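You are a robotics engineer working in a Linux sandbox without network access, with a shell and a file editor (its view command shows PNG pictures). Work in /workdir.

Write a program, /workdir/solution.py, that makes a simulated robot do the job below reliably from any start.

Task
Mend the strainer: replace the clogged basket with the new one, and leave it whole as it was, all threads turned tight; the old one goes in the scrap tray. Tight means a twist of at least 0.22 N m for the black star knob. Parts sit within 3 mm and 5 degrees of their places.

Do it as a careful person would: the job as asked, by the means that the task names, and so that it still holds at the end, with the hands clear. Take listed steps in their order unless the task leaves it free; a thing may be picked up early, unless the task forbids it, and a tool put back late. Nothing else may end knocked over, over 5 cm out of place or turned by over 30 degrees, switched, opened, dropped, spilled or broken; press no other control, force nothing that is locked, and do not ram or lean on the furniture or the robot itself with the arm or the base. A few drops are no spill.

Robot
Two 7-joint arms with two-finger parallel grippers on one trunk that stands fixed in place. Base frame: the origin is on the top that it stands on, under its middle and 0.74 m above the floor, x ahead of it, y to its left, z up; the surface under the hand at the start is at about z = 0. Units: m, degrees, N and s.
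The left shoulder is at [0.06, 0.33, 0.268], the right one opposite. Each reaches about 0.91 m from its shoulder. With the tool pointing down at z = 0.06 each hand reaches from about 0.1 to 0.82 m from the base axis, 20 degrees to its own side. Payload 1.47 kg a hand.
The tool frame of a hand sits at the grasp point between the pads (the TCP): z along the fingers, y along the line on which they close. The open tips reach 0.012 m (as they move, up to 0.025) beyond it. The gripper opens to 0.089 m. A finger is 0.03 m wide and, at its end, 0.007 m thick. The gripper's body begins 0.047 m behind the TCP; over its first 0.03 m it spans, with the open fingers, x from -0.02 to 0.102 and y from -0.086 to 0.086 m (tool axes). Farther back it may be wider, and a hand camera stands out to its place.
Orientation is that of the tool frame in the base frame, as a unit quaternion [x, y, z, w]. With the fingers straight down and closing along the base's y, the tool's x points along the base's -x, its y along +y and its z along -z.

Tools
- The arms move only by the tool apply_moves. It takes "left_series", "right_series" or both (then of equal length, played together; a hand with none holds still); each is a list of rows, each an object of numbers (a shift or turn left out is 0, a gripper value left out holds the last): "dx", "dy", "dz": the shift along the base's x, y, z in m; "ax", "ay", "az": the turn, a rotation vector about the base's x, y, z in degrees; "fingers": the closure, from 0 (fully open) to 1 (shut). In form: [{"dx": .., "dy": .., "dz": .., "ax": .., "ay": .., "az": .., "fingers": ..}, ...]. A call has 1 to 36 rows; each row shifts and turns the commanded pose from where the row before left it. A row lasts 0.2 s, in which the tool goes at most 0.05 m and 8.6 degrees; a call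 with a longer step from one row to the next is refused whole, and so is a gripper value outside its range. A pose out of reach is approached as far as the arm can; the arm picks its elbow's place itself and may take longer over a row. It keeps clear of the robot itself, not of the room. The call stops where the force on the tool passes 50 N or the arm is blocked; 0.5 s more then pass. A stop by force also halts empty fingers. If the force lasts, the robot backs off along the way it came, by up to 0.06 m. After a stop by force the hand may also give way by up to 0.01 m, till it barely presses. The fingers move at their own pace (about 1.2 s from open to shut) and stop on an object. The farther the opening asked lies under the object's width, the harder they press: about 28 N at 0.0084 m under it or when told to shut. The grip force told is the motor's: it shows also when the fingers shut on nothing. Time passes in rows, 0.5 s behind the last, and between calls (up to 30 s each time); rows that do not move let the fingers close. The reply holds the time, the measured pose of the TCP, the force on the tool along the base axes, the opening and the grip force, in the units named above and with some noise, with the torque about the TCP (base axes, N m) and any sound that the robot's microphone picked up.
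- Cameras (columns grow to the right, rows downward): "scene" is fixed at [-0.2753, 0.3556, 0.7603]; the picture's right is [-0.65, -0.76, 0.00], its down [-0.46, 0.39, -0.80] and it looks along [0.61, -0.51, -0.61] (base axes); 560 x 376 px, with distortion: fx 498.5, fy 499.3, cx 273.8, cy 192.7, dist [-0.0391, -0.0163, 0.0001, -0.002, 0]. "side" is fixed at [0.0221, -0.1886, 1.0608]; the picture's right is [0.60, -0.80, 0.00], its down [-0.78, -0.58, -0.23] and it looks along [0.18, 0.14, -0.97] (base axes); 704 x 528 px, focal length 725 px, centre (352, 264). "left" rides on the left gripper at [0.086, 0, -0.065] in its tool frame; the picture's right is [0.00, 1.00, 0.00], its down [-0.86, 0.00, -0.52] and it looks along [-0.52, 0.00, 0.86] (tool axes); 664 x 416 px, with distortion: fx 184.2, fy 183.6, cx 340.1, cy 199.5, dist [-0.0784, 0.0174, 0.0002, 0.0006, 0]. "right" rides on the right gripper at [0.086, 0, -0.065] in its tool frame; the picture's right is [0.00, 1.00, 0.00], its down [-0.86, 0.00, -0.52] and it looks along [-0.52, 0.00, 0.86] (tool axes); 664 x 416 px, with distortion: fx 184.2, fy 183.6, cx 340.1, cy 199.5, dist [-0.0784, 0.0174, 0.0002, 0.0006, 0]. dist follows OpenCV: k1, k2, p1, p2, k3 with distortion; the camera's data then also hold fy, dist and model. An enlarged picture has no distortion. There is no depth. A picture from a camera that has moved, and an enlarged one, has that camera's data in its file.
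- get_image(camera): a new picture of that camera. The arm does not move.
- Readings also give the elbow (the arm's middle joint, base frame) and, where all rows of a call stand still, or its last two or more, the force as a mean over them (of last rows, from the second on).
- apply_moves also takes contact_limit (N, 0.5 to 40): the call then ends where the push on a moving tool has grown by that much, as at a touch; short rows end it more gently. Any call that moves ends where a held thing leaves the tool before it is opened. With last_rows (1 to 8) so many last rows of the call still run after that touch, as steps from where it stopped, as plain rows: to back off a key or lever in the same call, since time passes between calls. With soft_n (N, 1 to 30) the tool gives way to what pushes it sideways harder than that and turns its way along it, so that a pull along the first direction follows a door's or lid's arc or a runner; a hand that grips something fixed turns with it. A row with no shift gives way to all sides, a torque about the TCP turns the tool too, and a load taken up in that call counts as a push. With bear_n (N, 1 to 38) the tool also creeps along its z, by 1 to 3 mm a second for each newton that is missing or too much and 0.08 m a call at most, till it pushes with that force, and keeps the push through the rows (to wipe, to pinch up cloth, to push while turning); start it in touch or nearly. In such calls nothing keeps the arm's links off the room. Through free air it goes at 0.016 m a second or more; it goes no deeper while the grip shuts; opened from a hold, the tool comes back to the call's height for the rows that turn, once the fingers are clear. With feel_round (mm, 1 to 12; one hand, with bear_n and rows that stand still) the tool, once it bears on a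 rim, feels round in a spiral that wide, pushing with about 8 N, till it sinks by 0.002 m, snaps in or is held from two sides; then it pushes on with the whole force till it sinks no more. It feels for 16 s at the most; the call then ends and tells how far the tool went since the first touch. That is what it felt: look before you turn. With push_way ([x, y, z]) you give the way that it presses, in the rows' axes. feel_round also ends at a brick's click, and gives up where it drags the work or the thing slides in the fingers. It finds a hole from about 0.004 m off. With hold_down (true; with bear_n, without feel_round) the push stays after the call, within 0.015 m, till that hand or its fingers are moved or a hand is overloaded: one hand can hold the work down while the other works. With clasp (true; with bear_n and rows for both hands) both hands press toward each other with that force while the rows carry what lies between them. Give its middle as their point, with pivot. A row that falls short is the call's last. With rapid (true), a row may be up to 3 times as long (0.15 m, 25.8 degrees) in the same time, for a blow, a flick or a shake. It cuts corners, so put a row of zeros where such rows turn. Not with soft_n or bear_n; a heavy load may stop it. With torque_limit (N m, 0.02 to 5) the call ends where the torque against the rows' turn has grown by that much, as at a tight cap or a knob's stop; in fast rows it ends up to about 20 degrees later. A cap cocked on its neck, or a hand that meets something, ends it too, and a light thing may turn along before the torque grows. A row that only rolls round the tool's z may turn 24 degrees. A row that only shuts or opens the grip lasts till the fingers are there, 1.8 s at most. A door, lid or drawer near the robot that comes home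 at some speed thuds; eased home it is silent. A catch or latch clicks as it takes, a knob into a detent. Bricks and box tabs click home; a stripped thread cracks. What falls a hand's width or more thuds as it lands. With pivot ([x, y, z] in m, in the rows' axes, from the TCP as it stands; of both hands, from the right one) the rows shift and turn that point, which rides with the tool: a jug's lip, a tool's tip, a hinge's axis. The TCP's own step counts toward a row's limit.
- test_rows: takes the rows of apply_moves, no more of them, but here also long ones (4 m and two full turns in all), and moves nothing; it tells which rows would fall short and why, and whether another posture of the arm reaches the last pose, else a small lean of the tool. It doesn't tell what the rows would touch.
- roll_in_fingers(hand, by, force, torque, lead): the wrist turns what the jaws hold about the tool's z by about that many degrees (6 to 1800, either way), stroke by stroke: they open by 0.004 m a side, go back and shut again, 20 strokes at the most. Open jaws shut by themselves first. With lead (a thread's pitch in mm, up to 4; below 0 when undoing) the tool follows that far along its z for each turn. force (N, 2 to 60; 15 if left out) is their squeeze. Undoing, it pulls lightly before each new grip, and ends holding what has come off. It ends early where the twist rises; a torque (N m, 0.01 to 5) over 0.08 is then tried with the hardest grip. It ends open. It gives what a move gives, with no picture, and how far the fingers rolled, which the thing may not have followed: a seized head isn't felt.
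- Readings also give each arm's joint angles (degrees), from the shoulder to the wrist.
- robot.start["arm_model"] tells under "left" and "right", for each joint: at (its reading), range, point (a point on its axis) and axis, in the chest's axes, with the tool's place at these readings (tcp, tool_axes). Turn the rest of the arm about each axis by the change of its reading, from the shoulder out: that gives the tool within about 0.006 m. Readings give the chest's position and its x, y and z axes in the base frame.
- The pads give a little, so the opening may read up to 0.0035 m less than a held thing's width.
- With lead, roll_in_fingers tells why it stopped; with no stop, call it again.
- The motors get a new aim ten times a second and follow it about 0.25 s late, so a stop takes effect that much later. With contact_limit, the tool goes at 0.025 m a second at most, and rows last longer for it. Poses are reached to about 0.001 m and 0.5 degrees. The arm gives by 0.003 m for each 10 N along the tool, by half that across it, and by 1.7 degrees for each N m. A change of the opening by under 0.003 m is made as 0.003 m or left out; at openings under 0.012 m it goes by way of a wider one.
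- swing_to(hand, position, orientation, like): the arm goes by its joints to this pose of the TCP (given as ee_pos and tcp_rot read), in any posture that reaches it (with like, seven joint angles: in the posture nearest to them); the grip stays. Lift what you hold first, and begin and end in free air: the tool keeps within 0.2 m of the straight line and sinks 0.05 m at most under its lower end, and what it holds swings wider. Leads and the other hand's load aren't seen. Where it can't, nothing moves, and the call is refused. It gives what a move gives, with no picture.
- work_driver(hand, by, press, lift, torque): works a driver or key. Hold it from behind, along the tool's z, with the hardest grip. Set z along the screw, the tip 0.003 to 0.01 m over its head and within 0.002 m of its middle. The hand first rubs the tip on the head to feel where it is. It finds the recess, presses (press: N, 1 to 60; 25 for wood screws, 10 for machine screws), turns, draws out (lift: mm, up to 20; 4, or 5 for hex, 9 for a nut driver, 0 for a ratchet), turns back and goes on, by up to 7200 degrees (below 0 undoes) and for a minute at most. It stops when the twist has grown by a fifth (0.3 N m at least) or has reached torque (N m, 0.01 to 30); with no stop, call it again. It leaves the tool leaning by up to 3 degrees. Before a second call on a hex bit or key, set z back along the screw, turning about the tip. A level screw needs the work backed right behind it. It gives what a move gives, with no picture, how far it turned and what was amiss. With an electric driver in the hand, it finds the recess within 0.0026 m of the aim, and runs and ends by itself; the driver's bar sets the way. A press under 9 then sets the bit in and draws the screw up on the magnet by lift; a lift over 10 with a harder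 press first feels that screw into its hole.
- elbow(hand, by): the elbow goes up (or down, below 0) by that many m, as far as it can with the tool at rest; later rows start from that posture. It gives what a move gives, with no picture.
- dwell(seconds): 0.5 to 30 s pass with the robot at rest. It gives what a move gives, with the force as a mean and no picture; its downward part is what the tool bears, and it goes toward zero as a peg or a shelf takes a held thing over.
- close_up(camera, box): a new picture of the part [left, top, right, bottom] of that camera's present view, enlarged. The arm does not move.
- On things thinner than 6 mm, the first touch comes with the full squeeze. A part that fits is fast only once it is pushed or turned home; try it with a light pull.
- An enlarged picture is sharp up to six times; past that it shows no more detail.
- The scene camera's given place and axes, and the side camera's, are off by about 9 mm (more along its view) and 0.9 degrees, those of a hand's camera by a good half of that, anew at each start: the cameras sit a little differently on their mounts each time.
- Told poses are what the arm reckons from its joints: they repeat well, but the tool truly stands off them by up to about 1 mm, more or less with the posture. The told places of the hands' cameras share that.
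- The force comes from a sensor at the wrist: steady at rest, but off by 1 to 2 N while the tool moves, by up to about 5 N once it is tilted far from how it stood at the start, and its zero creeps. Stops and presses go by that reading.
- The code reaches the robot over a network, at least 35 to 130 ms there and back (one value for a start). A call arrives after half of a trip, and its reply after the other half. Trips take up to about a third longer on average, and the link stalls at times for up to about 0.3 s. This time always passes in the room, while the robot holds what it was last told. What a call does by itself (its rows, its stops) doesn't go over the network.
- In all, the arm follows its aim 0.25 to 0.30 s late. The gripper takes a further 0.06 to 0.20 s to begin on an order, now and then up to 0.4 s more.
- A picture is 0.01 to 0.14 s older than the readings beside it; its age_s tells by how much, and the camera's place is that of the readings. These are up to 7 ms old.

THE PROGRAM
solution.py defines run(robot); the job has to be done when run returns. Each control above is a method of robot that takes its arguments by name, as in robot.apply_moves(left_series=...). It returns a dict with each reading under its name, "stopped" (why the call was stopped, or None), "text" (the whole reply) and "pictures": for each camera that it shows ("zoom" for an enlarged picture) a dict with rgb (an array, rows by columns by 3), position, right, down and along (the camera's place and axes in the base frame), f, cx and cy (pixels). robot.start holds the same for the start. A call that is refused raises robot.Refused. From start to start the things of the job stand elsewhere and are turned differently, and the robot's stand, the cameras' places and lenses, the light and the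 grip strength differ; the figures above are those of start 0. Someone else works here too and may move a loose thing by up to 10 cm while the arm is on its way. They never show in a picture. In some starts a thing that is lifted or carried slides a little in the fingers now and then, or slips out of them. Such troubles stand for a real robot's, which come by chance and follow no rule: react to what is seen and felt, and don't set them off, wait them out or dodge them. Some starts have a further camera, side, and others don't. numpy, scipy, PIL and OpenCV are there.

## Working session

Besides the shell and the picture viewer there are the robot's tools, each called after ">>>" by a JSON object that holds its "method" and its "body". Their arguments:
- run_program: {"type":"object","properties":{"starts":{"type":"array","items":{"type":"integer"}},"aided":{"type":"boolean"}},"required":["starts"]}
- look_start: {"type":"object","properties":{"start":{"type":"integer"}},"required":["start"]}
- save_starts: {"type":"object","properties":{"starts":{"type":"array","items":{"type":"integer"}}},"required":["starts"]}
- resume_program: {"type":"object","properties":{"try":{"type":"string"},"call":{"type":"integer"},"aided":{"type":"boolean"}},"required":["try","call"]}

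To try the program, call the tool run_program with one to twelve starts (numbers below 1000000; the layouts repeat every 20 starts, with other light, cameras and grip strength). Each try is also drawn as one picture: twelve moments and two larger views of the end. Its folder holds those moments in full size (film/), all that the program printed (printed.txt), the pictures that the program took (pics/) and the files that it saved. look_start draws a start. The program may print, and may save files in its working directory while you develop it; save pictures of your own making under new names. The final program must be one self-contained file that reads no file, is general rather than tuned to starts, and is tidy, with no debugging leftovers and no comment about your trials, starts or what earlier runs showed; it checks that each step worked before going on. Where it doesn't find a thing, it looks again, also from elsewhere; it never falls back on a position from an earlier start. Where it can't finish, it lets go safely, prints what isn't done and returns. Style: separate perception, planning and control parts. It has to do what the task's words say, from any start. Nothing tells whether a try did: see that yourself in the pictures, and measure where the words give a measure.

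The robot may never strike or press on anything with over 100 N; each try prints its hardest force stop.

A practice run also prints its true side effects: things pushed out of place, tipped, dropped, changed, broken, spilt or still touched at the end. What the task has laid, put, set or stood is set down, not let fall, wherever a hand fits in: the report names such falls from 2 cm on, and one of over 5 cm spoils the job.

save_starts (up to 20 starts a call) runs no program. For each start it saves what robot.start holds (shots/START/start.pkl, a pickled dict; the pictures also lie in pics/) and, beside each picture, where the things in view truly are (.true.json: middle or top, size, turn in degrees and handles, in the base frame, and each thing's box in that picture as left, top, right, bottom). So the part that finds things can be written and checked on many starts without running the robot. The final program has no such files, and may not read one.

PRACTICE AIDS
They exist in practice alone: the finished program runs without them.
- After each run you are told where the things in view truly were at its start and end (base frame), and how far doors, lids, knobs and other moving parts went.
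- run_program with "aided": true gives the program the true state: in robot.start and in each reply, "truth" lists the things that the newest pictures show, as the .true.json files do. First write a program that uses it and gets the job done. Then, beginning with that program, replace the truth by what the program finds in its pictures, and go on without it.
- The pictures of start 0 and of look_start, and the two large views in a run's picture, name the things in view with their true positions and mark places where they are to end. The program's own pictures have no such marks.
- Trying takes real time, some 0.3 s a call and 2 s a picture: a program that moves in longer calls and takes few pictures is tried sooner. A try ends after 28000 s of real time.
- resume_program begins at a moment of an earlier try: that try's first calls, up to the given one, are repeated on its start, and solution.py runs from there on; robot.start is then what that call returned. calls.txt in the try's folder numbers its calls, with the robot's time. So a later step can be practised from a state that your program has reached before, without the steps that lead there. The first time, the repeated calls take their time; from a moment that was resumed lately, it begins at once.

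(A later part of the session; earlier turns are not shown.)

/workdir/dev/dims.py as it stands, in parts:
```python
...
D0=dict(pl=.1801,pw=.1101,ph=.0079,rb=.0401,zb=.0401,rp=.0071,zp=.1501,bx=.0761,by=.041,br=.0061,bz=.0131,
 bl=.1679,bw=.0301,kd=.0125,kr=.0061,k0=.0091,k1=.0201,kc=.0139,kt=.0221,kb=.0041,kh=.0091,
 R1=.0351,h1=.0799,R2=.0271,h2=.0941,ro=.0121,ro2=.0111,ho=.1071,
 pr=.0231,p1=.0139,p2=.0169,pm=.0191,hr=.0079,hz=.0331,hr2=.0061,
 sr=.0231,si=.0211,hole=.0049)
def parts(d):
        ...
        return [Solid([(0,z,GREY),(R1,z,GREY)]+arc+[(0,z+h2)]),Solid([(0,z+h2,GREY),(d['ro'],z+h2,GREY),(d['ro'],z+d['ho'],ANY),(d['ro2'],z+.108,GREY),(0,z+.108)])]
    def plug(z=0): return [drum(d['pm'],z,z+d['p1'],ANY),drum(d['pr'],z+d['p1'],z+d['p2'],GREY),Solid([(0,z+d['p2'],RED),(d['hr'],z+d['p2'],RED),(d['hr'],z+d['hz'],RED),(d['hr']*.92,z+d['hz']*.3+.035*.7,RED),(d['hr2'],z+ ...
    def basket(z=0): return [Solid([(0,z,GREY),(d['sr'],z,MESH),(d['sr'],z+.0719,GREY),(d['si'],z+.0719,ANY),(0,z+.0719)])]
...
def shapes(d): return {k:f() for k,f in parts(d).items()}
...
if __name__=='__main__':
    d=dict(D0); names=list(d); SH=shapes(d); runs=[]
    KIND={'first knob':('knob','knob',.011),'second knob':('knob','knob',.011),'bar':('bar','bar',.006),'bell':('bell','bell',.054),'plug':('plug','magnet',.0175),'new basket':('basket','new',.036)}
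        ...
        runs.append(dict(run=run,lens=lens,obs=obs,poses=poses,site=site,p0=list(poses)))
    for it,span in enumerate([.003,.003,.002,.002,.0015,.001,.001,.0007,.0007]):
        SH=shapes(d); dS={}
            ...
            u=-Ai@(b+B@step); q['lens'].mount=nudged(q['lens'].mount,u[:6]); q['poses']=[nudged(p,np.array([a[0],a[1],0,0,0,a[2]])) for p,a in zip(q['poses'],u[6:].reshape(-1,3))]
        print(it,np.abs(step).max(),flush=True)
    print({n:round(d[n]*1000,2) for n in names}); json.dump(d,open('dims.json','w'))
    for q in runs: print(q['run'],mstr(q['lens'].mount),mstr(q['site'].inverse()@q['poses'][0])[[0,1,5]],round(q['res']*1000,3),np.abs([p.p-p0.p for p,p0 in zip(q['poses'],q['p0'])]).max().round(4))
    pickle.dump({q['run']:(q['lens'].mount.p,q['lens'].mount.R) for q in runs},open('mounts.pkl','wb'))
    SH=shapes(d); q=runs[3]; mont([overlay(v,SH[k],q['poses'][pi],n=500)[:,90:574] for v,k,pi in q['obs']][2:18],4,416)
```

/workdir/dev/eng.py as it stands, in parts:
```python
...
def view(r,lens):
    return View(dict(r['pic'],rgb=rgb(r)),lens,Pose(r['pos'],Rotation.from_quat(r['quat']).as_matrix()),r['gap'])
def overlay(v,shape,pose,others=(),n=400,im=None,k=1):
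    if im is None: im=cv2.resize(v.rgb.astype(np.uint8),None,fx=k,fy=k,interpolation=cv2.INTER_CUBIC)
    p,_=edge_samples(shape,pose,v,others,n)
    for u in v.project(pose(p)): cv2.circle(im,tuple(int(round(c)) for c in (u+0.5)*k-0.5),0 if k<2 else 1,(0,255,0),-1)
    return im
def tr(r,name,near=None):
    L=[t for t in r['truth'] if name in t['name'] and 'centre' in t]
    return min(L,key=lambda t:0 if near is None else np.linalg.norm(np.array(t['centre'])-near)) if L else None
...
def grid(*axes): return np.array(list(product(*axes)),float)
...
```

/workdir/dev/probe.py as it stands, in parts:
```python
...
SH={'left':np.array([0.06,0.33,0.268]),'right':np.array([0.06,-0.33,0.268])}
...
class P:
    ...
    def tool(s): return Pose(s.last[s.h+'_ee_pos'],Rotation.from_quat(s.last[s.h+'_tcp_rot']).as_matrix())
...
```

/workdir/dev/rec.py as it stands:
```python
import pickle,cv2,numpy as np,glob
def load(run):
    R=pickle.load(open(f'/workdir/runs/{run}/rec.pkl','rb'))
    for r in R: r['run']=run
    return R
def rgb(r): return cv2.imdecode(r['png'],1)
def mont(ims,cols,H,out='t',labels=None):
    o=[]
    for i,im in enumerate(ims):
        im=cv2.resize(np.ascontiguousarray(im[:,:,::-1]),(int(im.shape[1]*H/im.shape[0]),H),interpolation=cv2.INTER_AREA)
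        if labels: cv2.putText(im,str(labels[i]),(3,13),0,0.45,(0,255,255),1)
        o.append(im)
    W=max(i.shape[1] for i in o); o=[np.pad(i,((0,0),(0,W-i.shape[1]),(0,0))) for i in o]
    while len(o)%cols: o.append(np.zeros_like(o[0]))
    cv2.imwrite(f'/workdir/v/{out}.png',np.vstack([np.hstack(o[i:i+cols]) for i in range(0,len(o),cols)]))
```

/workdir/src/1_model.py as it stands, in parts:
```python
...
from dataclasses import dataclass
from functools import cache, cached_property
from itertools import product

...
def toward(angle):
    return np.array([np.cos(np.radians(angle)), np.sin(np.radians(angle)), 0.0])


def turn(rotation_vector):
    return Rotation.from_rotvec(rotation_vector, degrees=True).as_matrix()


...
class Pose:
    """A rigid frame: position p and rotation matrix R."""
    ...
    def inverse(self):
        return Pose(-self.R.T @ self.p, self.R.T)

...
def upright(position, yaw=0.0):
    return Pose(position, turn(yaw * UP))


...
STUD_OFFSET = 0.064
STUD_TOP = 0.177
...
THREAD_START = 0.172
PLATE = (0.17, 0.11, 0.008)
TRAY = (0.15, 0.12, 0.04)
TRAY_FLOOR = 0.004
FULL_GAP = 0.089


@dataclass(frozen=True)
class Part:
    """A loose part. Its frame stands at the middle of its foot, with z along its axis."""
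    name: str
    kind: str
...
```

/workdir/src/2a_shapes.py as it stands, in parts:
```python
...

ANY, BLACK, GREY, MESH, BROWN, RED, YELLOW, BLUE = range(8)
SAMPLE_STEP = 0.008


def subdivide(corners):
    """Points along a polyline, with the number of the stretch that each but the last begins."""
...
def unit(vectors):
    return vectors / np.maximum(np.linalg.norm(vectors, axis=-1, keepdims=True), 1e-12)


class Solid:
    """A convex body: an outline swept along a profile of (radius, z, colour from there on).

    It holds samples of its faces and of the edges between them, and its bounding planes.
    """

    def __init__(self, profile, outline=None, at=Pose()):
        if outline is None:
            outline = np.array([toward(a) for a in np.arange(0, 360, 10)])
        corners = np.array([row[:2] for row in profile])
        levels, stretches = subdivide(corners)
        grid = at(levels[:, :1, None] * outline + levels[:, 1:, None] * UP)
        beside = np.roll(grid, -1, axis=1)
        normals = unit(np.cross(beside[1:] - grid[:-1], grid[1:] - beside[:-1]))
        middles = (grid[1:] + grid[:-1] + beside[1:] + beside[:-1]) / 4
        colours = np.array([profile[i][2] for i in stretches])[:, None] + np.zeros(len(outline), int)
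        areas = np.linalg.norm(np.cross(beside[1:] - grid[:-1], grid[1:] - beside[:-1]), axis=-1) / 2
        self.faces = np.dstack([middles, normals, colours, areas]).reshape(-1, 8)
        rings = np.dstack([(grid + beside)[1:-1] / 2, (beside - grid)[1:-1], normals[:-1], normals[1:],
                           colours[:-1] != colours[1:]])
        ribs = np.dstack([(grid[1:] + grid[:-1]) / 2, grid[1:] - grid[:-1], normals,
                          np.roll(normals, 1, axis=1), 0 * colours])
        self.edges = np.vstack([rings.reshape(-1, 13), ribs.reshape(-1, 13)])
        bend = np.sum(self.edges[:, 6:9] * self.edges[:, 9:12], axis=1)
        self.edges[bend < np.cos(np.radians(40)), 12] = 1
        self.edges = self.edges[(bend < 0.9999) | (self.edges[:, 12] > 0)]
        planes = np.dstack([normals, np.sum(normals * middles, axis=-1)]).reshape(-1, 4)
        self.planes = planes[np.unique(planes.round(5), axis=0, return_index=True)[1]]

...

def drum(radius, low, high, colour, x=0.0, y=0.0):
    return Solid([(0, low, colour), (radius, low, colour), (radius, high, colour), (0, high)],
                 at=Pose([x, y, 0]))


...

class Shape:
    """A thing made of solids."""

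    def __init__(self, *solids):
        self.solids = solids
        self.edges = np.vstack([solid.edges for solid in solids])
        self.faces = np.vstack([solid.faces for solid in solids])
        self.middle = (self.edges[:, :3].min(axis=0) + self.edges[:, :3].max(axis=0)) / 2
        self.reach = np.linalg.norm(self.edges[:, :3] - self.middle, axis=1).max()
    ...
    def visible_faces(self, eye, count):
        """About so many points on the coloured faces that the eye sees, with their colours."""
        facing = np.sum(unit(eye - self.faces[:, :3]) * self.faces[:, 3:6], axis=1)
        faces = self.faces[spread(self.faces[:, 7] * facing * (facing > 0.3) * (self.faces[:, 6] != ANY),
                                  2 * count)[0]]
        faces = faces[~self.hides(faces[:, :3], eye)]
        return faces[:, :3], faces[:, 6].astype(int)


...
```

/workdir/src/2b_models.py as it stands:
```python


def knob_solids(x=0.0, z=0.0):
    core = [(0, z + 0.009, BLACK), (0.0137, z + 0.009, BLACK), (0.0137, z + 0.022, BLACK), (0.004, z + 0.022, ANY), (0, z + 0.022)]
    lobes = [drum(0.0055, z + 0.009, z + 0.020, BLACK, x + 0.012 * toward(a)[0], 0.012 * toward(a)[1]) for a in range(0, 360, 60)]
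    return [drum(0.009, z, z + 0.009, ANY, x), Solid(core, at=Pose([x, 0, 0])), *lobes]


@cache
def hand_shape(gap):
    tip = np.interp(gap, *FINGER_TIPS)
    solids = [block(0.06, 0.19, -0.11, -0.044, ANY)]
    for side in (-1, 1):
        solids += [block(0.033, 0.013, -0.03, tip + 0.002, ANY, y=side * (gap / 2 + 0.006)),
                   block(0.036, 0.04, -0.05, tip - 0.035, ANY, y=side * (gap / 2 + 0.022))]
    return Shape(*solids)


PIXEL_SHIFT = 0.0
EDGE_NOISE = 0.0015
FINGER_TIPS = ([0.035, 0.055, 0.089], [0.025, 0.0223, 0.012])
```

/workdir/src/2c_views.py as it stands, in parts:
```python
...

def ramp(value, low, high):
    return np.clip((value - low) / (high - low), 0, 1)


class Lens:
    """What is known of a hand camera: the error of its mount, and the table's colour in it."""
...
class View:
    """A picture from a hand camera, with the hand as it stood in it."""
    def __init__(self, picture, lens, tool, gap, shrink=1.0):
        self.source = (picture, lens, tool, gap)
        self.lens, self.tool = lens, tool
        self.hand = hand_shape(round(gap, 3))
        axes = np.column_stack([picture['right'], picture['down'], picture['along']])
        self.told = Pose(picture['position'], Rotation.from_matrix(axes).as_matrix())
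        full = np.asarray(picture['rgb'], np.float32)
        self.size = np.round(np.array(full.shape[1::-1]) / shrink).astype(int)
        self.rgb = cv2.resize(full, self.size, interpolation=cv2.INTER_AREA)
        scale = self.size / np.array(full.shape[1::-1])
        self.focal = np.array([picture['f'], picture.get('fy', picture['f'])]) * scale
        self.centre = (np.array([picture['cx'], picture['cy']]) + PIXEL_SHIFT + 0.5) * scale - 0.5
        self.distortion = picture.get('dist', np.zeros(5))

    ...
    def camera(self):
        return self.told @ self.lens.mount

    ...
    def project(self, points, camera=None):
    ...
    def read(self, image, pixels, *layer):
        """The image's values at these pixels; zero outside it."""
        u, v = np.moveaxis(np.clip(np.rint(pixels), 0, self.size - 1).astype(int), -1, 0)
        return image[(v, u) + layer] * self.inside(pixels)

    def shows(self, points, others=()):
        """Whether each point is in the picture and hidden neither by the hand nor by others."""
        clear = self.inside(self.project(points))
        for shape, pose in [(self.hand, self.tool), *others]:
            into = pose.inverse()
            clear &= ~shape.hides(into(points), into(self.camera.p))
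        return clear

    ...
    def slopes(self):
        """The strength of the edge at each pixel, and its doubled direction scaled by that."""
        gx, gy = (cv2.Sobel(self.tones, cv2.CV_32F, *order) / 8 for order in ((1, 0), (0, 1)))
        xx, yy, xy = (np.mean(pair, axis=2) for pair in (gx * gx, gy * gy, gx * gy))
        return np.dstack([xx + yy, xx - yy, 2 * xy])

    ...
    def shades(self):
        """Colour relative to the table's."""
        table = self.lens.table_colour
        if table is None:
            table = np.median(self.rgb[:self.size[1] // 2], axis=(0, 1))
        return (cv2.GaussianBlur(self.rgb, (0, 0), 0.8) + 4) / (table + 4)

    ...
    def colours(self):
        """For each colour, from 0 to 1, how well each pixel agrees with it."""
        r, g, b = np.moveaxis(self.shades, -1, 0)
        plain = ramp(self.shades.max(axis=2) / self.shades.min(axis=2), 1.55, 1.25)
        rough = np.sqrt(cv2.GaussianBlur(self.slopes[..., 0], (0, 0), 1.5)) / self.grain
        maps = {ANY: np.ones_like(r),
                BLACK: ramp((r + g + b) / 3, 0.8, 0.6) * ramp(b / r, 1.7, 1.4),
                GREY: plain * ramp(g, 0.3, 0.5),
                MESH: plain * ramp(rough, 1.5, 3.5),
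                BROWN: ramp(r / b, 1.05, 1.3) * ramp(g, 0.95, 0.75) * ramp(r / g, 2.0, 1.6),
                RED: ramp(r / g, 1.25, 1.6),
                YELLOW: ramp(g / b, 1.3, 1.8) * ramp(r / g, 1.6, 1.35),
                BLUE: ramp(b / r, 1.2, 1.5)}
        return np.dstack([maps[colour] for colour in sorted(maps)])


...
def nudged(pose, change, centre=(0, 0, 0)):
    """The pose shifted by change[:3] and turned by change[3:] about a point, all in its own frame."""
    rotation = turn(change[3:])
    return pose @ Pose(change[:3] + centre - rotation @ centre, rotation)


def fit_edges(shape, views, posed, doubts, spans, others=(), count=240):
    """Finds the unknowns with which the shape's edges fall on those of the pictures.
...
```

View /workdir/v/t.png

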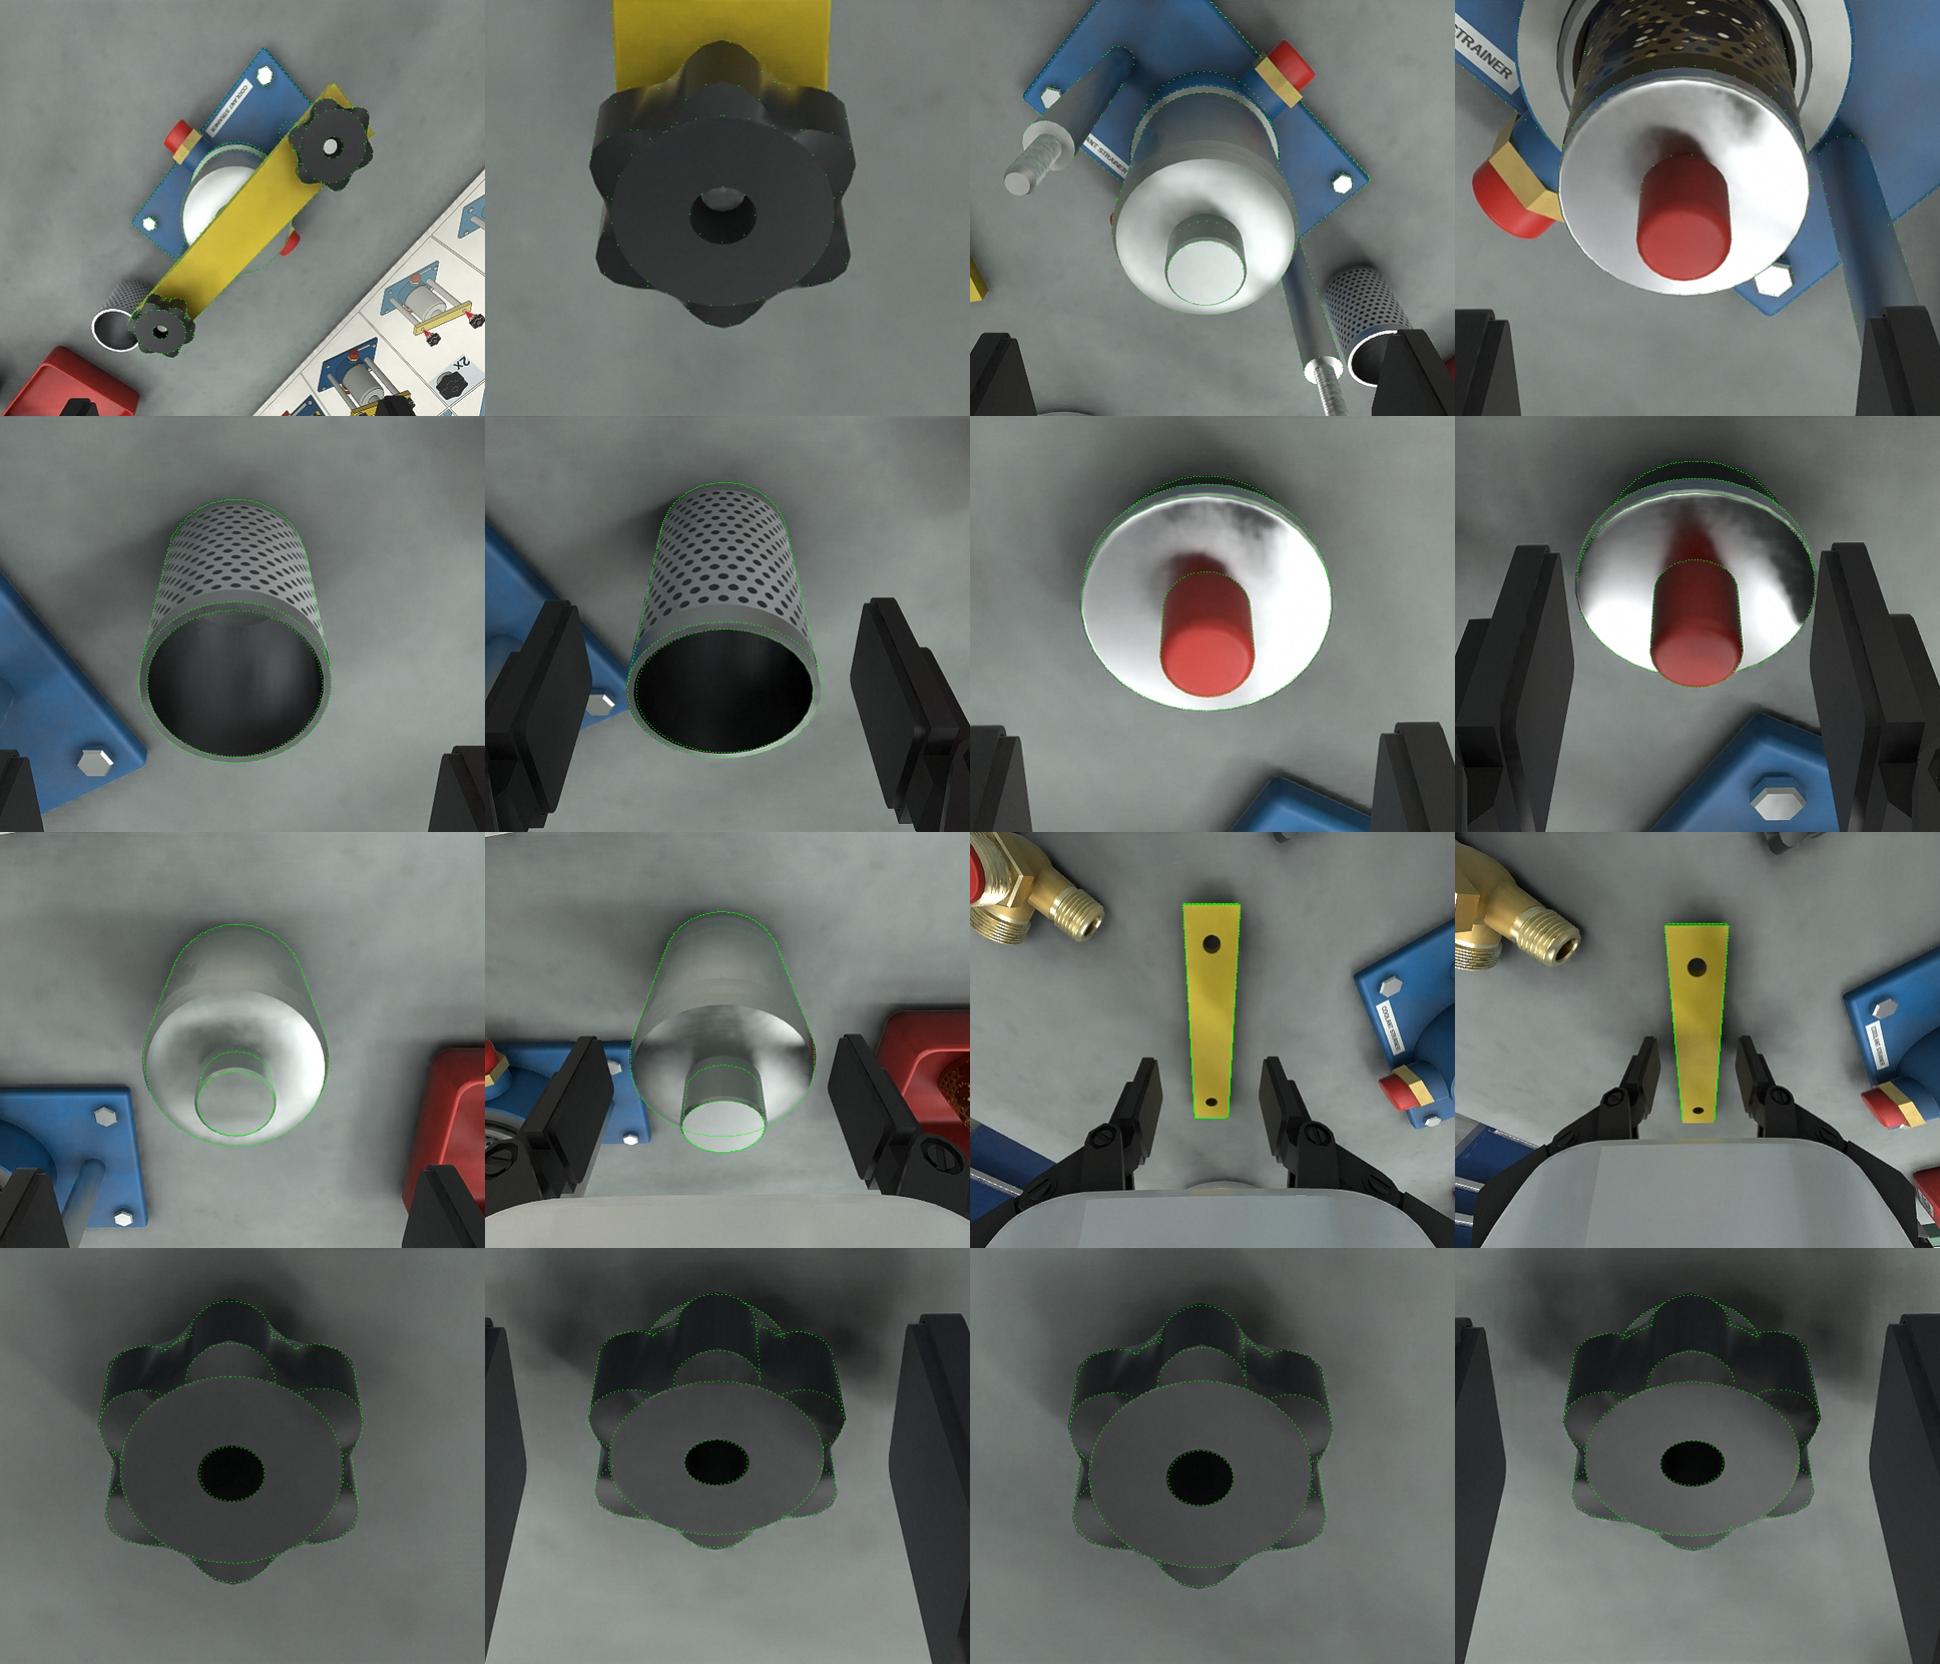

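```bash
cd /workdir/dev; python3 - <<'E'
s=open('dims.py').read()
a=s.index("        arc=["); b=s.index("    def plug")
s=s[:a]+"""        return [Solid([(0,z,GREY),(R1,z,GREY),(R1,z+h1,ANY),(R2,z+h2,ANY),(0,z+h2)]),drum(d['ro'],z+h2,z+d['ho'],GREY)]
"""+s[b:]
s=s.replace("    d=dict(D0);","    D0.update(json.load(open('dims.json'))); D0.update(h1=.0821,R2=.0135,h2=.0941,ho=.108); d=dict(D0);").replace("[.003,.003,.002,.002,.0015,.001,.001,.0007,.0007]","[.003,.002,.002,.0015,.001,.001,.001,.001]")
s=s.replace("{n:round(d[n]*1000,2) for n in names}","' '.join(f'{n}={d[n]*1000:.2f}' for n in names)").replace("        print(it,np.abs(step).max(),flush=True)\n","")
s=s[:s.index("    SH=shapes(d); q=runs[3]")]+"""    SH=shapes(d); mont([overlay(v,SH[k],q['poses'][pi],n=400)[:,120:544] for q in runs[1:7:3] for v,k,pi in q['obs'] if 'bell' in k],6,300)
"""
open('dims.py','w').write(s)
E
python3 dims.py; cat > t2.py <<'E'
from dims import *
import eng
d=json.load(open('dims.json')); SH=shapes(d); M=pickle.load(open('mounts.pkl','rb'))
for shift in (0,-0.5):
  eng.PIXEL_SHIFT=shift; out=[]
  for run in list(M)[:6]:
    R=load(run); lens=Lens(); lens.mount=Pose(*M[run])
    for i,r in enumerate(R[:-1]):
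        if r['label']=='hover_w' and R[i+1]['label']=='hover_z' and r['part'] in('plug','second knob'):
            k,nm={'plug':('plug','magnet'),'second knob':('knob','knob')}[r['part']]; t=tr(r,nm,np.array(r['pos']))
            if t['centre'][2]>.06: continue
            pose=upright([*t['centre'][:2],0],t['yaw']); o=[]
            for v in (view(r,lens),view(R[i+1],lens)):
                u=fit_edges(SH[k],[v],lambda u,v:(nudged(pose,u),v.camera),np.array([.003,.003,1e-6,1e-6,1e-6,5]),[.002,.001,.001]); o.append(v.tool.inverse()(nudged(pose,u).p))
            out.append((o[0]-o[1])[:2]*1000)
  print(shift,np.mean(out,0),np.std(out,0))
E
python3 t2.py
```

```text
pl=183.44 pw=109.41 ph=8.39 rb=39.26 zb=44.10 rp=7.41 zp=152.18 bx=78.13 by=40.99 br=5.76 bz=14.36 bl=167.58 bw=29.91 kd=13.14 kr=5.53 k0=8.97 k1=20.99 kc=14.57 kt=22.04 kb=4.24 kh=11.33 R1=35.98 h1=82.44 R2=13.50 h2=91.87 ro=13.05 ro2=13.00 ho=108.09 pr=22.66 p1=13.13 p2=17.88 pm=18.50 hr=7.88 hz=33.53 hr2=6.10 sr=23.09 si=21.00 hole=4.90
012_start101 [ 0.01 -0.02 -7.57 -0.    0.06  0.13] [-0.   -1.5  -0.41] 0.209 0.0015
012_start102 [-2.03 -0.22  2.23 -0.03  0.13  0.02] [-0.82 -0.39 -0.01] 0.158 0.001
012_start103 [-2.05  3.18  7.8   0.19 -0.66 -0.2 ] [-0.69  0.33  0.09] 0.191 0.0012
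012_start105 [  1.14   3.7  -14.22  -0.12   0.34   0.64] [-0.3  -1.45 -0.34] 0.158 0.0023
012_start107 [ 6.6   0.24 -0.4  -0.07 -0.87  0.28] [ 0.33  0.52 -0.35] 0.17 0.0012
012_start108 [ -5.     6.53 -15.23   0.15   0.01   0.6 ] [-0.52 -0.7   0.03] 0.171 0.0011
012_start110 [-4.55 -6.94  2.71 -0.34 -0.2   0.28] [-1.21  0.38 -0.11] 0.159 0.0014
012_start111 [-0.02  4.61 -8.2  -0.23  0.17  0.21] [ 0.36 -0.36  0.02] 0.197 0.0009
012_start114 [ 0.38  0.45 -3.08 -0.27  0.33 -0.05] [0.75 0.8  0.13] 0.156 0.0017
012_start116 [-3.25 -0.21 -8.3   0.07  0.27 -0.15] [-0.14  0.48  0.43] 0.179 0.0012
0 [ 0.3571 -0.2906] [0.3673 0.1481]
-0.5 [0.0145 0.0612] [0.371  0.1553]
```

View /workdir/v/t.png

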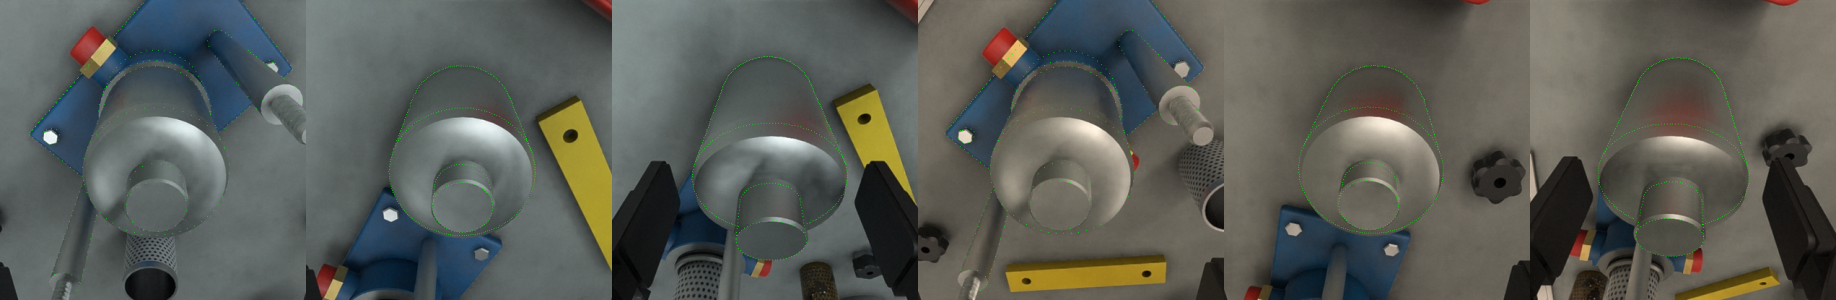

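```bash
cd /workdir/dev; sed -i 's/^PIXEL_SHIFT = 0.0/PIXEL_SHIFT = -0.5/' ../src/2b_models.py; python3 - <<'E'
s=open('dims.py').read()
s=s.replace("(R1,z+h1,ANY),(R2,z+h2,ANY),(0,z+h2)])","(R1,z+.0799,GREY),(R2,z+h1,ANY),(.0131,z+h2,ANY),(0,z+h2)])").replace("h1=.0821,R2=.0135,h2=.0941,ho=.108","h1=.0881,R2=.0345,h2=.0931,ho=.108,pl=.1839")
open('dims.py','w').write(s)
E
python3 dims.py | head -4
```

```text
pl=183.72 pw=109.52 ph=7.96 rb=39.28 zb=43.80 rp=7.41 zp=152.08 bx=78.24 by=41.02 br=5.75 bz=14.02 bl=167.62 bw=29.91 kd=13.14 kr=5.52 k0=8.95 k1=20.95 kc=14.56 kt=22.00 kb=4.23 kh=11.32 R1=36.05 h1=87.39 R2=33.58 h2=88.49 ro=13.17 ro2=13.00 ho=107.97 pr=22.64 p1=13.00 p2=17.75 pm=18.56 hr=7.89 hz=33.21 hr2=6.10 sr=23.06 si=20.96 hole=4.90
012_start101 [-0.25 -0.08 -7.46  0.07  0.11 -0.04] [ 0.   -1.48 -0.21] 0.212 0.0015
012_start102 [-2.23 -0.25  2.34  0.04  0.16 -0.12] [-0.79 -0.4   0.13] 0.155 0.0011
012_start103 [-2.16  3.17  7.89  0.26 -0.65 -0.33] [-0.65  0.32  0.23] 0.184 0.0012
```

View /workdir/v/t.png

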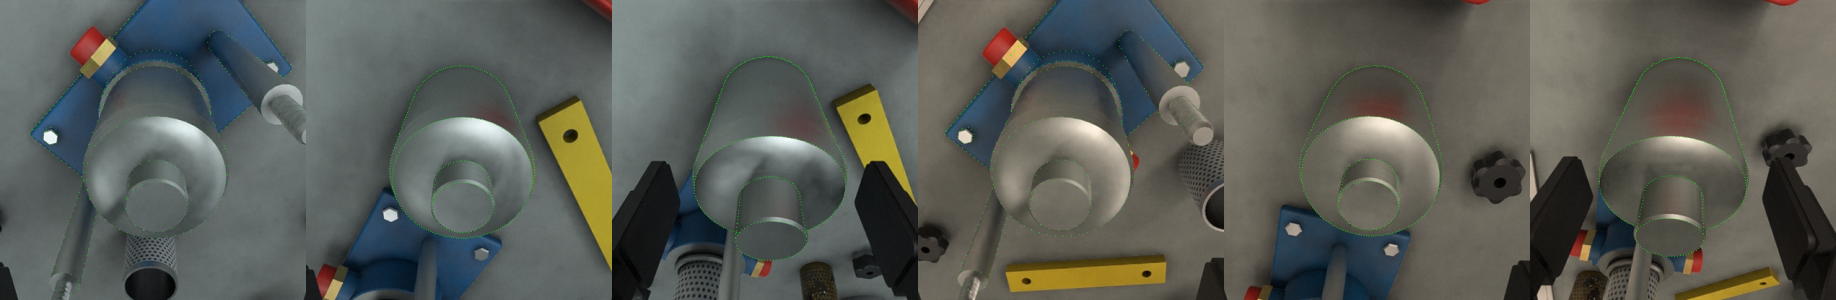

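```bash
cd /workdir
cd src
cat > 2b_models.py <<'E'


def knob_solids(at):
    core = [(0, 0.009, BLACK), (0.01456, 0.009, BLACK), (0.01456, 0.022, BLACK), (0.00423, 0.022, ANY), (0, 0.022)]
    hub = [(0, 0, ANY), (0.00423, 0, GREY), (0.0113, 0, ANY), (0.0113, 0.009, ANY), (0, 0.009)]
    lobes = [drum(0.0055, 0.009, 0.021, BLACK, at @ Pose(0.01315 * toward(a))) for a in range(0, 360, 60)]
    return [Solid(hub, at), Solid(core, at), *lobes]


def bar_solids(at):
    hole = [(0, 0, ANY), (0.005, 0, YELLOW), (0.008, 0, YELLOW), (0.008, 0.012, YELLOW), (0.005, 0.012, ANY), (0, 0.012)]
    return [block(0.1677, 0.030, 0, 0.012, YELLOW, at),
            *[Solid(hole, at @ Pose([x, 0, 0]), outlined=False) for x in (-STUD_OFFSET, STUD_OFFSET)]]


def bell_solids(at):
    body = [(0, 0, ANY), (0.032, 0, GREY), (0.036, 0, GREY), (0.036, 0.080, GREY), (0.0336, 0.0874, ANY), (0, 0.0888)]
    return [Solid(body, at), drum(0.0131, 0.0883, 0.108, GREY, at)]


def plug_solids(at):
    handle = [(0, 0.0177, RED), (0.0079, 0.0177, RED), (0.0079, 0.0332, RED), (0.0073, 0.0345, RED),
              (0.0061, 0.035, RED), (0, 0.035)]
    return [drum(0.0186, 0, 0.013, BLACK, at), drum(0.0227, 0.013, 0.0177, GREY, at), Solid(handle, at)]


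def basket_solids(at, colour):
    return [Solid([(0, 0, ANY), (0.023, 0, colour), (0.023, 0.072, ANY), (0.021, 0.072, BLACK * 0), (0, 0.072)], at)]


def base_solids():
    solids = [block(0.1837, 0.1095, 0, 0.008, BLUE), drum(0.0393, 0.008, 0.044, ANY)]
    for side in (-1, 1):
        stud = Pose([side * STUD_OFFSET, 0, 0])
        solids += [drum(0.0074, 0.008, 0.152, ANY, stud), drum(0.004, 0.152, STUD_TOP, ANY, stud),
                   drum(0.0105, 0.039, 0.068, ANY, Pose([0, 0, 0.025], turn([90 * side, 0, 0]))),
                   *[drum(0.00575, 0.008, 0.014, ANY, Pose([side * 0.0782, y, 0])) for y in (-0.041, 0.041)]]
    return solids


SOLIDS = {'knob': knob_solids, 'bar': bar_solids, 'bell': bell_solids, 'plug': plug_solids,
          'old basket': partial(basket_solids, colour=BROWN), 'new basket': partial(basket_solids, colour=MESH)}


@cache
def shape_of(kind):
    if kind == 'tray':
        return Shape(block(TRAY[0], TRAY[1], 0, TRAY[2], RED))
    return Shape(*SOLIDS[kind](Pose()))


@cache
def strainer_shape(parts):
    """The strainer's base with these parts in their seats."""
    return Shape(*base_solids(), *[solid for part in parts for solid in SOLIDS[part.kind](Pose(part.seat))])


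@cache
def hand_shape(gap):
    tip = finger_tip(gap)
    solids = [block(0.06, 0.19, -0.11, -0.044, ANY)]
    for side in (-1, 1):
        solids += [block(0.033, 0.013, -0.03, tip + 0.002, ANY, Pose([0, side * (gap / 2 + 0.006), 0])),
                   block(0.036, 0.04, -0.05, tip - 0.035, ANY, Pose([0, side * (gap / 2 + 0.022), 0]))]
    return Shape(*solids)
E
python3 - <<'E'
s=open('2a_shapes.py').read()
s=s.replace("""    \"\"\"A convex body: an outline swept along a profile of (radius, z, colour from there on).

    It holds samples of its faces and of the edges between them, and its bounding planes.
    \"\"\"

    def __init__(self, profile, outline=None, at=Pose()):
        if outline is None:
            outline = np.array([toward(a) for a in np.arange(0, 360, 10)])
        corners = np.array([row[:2] for row in profile])
        levels, stretches = subdivide(corners)
""","""    \"\"\"A convex body: an outline swept along a profile of (radius, z, colour from there on).

    It holds samples of its faces and of the edges between them, and its bounding planes.
    \"\"\"

    def __init__(self, profile, at, outline=CIRCLE):
        levels, stretches = subdivide(np.array([row[:2] for row in profile]))
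""")
s=s.replace("""        normals = unit(np.cross(beside[1:] - grid[:-1], grid[1:] - beside[:-1]))
""","""        spans = np.cross(beside[1:] - grid[:-1], grid[1:] - beside[:-1]) / 2
        normals = unit(spans)
""").replace("""        areas = np.linalg.norm(np.cross(beside[1:] - grid[:-1], grid[1:] - beside[:-1]), axis=-1) / 2
        self.faces = np.dstack([middles, normals, colours, areas]).reshape(-1, 8)""","""        self.faces = np.dstack([middles, normals, colours, np.linalg.norm(spans, axis=-1)]).reshape(-1, 8)""")
a=s.index("def drum("); b=s.index("class Shape")
s=s[:a]+'''def drum(radius, low, high, colour, at=Pose()):
    return Solid([(0, low, colour), (radius, low, colour), (radius, high, colour), (0, high)], at)


def block(length, width, low, high, colour, at=Pose()):
    corners = np.array([(1, -1, 0), (1, 1, 0), (-1, 1, 0), (-1, -1, 0), (1, -1, 0)]) * [length / 2, width / 2, 0]
    half = min(length, width) / 2
    profile = [(0, low, colour), (half, low, colour), (half, high, colour), (0, high)]
    return Solid(profile, at, subdivide(corners)[0][:-1] / half)


'''+s[b:]
s=s.replace("""ANY, BLACK, GREY, MESH, BROWN, RED, YELLOW, BLUE = range(8)
SAMPLE_STEP = 0.008
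""","""ANY, HOLE, BLACK, GREY, MESH, BROWN, RED, YELLOW, BLUE = range(9)
SAMPLE_STEP = 0.008
CIRCLE = np.array([toward(angle) for angle in range(0, 360, 10)])
""").replace("(self.faces[:, 6] != ANY)","(self.faces[:, 6] > HOLE)")
open('2a_shapes.py','w').write(s)
s=open('2b_models.py').read()
s=s.replace("BLACK * 0","HOLE").replace("(0.00423, 0.022, ANY)","(0.00423, 0.022, HOLE)").replace("hub = [(0, 0, ANY), (0.00423, 0, GREY)","hub = [(0, 0, HOLE), (0.00423, 0, ANY)").replace("body = [(0, 0, ANY)","body = [(0, 0, HOLE)")
a=s.index("def bar_solids"); b=s.index("def bell_solids")
s=s[:a]+'''def bar_solids(at):
    holes = [drum(0.0048, -1e-4, 0.0121, HOLE, at @ Pose([x, 0, 0])) for x in (-STUD_OFFSET, STUD_OFFSET)]
    return [block(0.1677, 0.030, 0, 0.012, YELLOW, at), *holes]


'''+s[b:]
open('2b_models.py','w').write(s)
s=open('2c_views.py').read()
s=s.replace("+ PIXEL_SHIFT + 0.5) * scale - 0.5",") * scale - 0.5").replace("(np.array([picture['cx'], picture['cy']]) ) * scale","np.array([picture['cx'], picture['cy']]) * scale")
s=s.replace("maps = {ANY: np.ones_like(r),","maps = {ANY: np.ones_like(r),\n                HOLE: np.ones_like(r),")
s=s.replace("def ramp(value","EDGE_NOISE = 0.0015\n\n\ndef ramp(value")
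open('2c_views.py','w').write(s)
s=open('1_model.py').read()
s=s.replace("cached_property\n","cached_property, partial\n",1).replace("PLATE = (0.17, 0.11, 0.008)\n","")
s=s.replace("FULL_GAP = 0.089\n",'''FULL_GAP = 0.089


def finger_tip(gap):
    """How far the finger tips reach beyond the TCP at this opening."""
    return float(np.interp(gap, [0.035, 0.055, 0.072, FULL_GAP], [0.025, 0.0223, 0.0185, 0.012]))
''')
open('1_model.py','w').write(s)
E
cat > 2d_find.py <<'E'


# ----------------------------------------------------------------------------------------------
# Perception: the table, and finding things on it
# ----------------------------------------------------------------------------------------------

def lattice(*axes):
    return np.stack(np.meshgrid(*axes, indexing='ij'), axis=-1).reshape(-1, len(axes)).astype(float)


def steps(reach, step):
    count = round(reach / step)
    return np.arange(-count, count + 1) * step


def ring_round(site):
    return np.array([site.p + radius * toward(a) for radius in (0.13, 0.17, 0.21) for a in range(0, 360, 6)])


def table_colour(views, site):
    """The colour that the table round the strainer has in these views of one camera."""
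    ring = ring_round(site)
    return np.median(np.vstack([view.read(view.rgb, view.project(ring[view.shows(ring)])[:, None], slice(None))
                                for view in views]), axis=0)


def table_pixels(view, site):
    """The pixels of bare table: smooth grey that hangs together with that round the strainer."""
    brightness = view.shades.mean(axis=2)
    smooth = view.slopes[..., 0] < np.maximum(3.2 * view.grain, 0.014) ** 2
    plain = view.shades.max(axis=2) < 1.16 * view.shades.min(axis=2)
    alike = (smooth & plain & (brightness > 0.45) & (brightness < 1.4)).astype(np.uint8)
    _, regions = cv2.connectedComponents(cv2.morphologyEx(alike, cv2.MORPH_OPEN, np.ones((4, 4))), connectivity=4)
    ring = ring_round(site)
    hits = np.bincount(view.read(regions, view.project(ring[view.shows(ring)])), minlength=1)
    table = [region for region in np.flatnonzero(hits >= 4)
             if region and 0.7 < np.median(brightness[regions == region]) < 1.2]
    return cv2.morphologyEx(np.isin(regions, table).astype(np.uint8), cv2.MORPH_CLOSE, np.ones((7, 7))) > 0
E
python3 - <<'E'
s=open('2d_find.py').read()
s=s.replace("""    return np.median(np.vstack([view.read(view.rgb, view.project(ring[view.shows(ring)])[:, None], slice(None))
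                                for view in views]), axis=0)""","""    return np.median(np.vstack([view.read(view.rgb, view.project(ring[view.shows(ring)])[:, None], np.arange(3))
                                for view in views]), axis=0)""")
open('2d_find.py','w').write(s)
E
cd ../dev; cat > surv.py <<'E'
from eng import *
SURV=sorted(glob.glob('/workdir/runs/011_*'))
def sview(p,lens):
    A=Rotation.from_matrix(np.c_[p['right'],p['down'],p['along']]).as_matrix()
    R=A@np.array([[0,1,0],[-0.8558,0,-0.5173],[-0.5173,0,0.8558]]); R=Rotation.from_matrix(R).as_matrix()
    return View(p,lens,Pose(p['position']-R@[0.086,0,-0.065],R),0.089)
def survey(d):
    D=pickle.load(open(d+'/D.pkl','rb')); L={'left':Lens(),'right':Lens()}
    V={k:sview(p,L['left' if 'left' in k else 'right']) for k,p in D.items() if 'left' in k or 'right' in k}
    b=tr(D,'bar'); return D,L,V,upright([*b['centre'][:2],0],b['yaw'])
E
cat > t3.py <<'E'
from surv import *
ims=[]
for d in SURV:
    D,L,V,site=survey(d)
    ks=['start_left','home_left','cal_left0','cal_left2']
    L['left'].table_colour=table_colour([V[k] for k in ks],site); print(d[-7:],L['left'].table_colour,[round(float(V[k].grain),4) for k in ks])
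    for k in ks[1:3]:
        v=V[k]; m=table_pixels(v,site); im=v.rgb.copy(); im[m]=im[m]*[0.6,1.25,0.6]; ims.append(im.clip(0,255).astype(np.uint8))
mont(ims,4,270)
E
python3 t3.py
```

```text
_start0 [144. 152. 141.] [0.0037, 0.0037, 0.0044, 0.0043]
_start1 [134. 138. 125.] [0.0044, 0.005, 0.0043, 0.0051]
start11 [121. 125. 116.] [0.0043, 0.0058, 0.0042, 0.0039]
start13 [128. 146. 149.] [0.0037, 0.0036, 0.004, 0.004]
start14 [134. 144. 138.] [0.0037, 0.0042, 0.0038, 0.0047]
start17 [141.5 145.  139. ] [0.0046, 0.0039, 0.0046, 0.0045]
_start2 [90. 99. 99.] [0.0065, 0.007, 0.0065, 0.0082]
_start4 [145. 149. 145.] [0.0035, 0.0048, 0.0035, 0.003]
_start5 [107. 116. 113.] [0.0062, 0.0069, 0.0059, 0.0059]
_start9 [131.  131.5 123. ] [0.0033, 0.0043, 0.0037, 0.0043]
```

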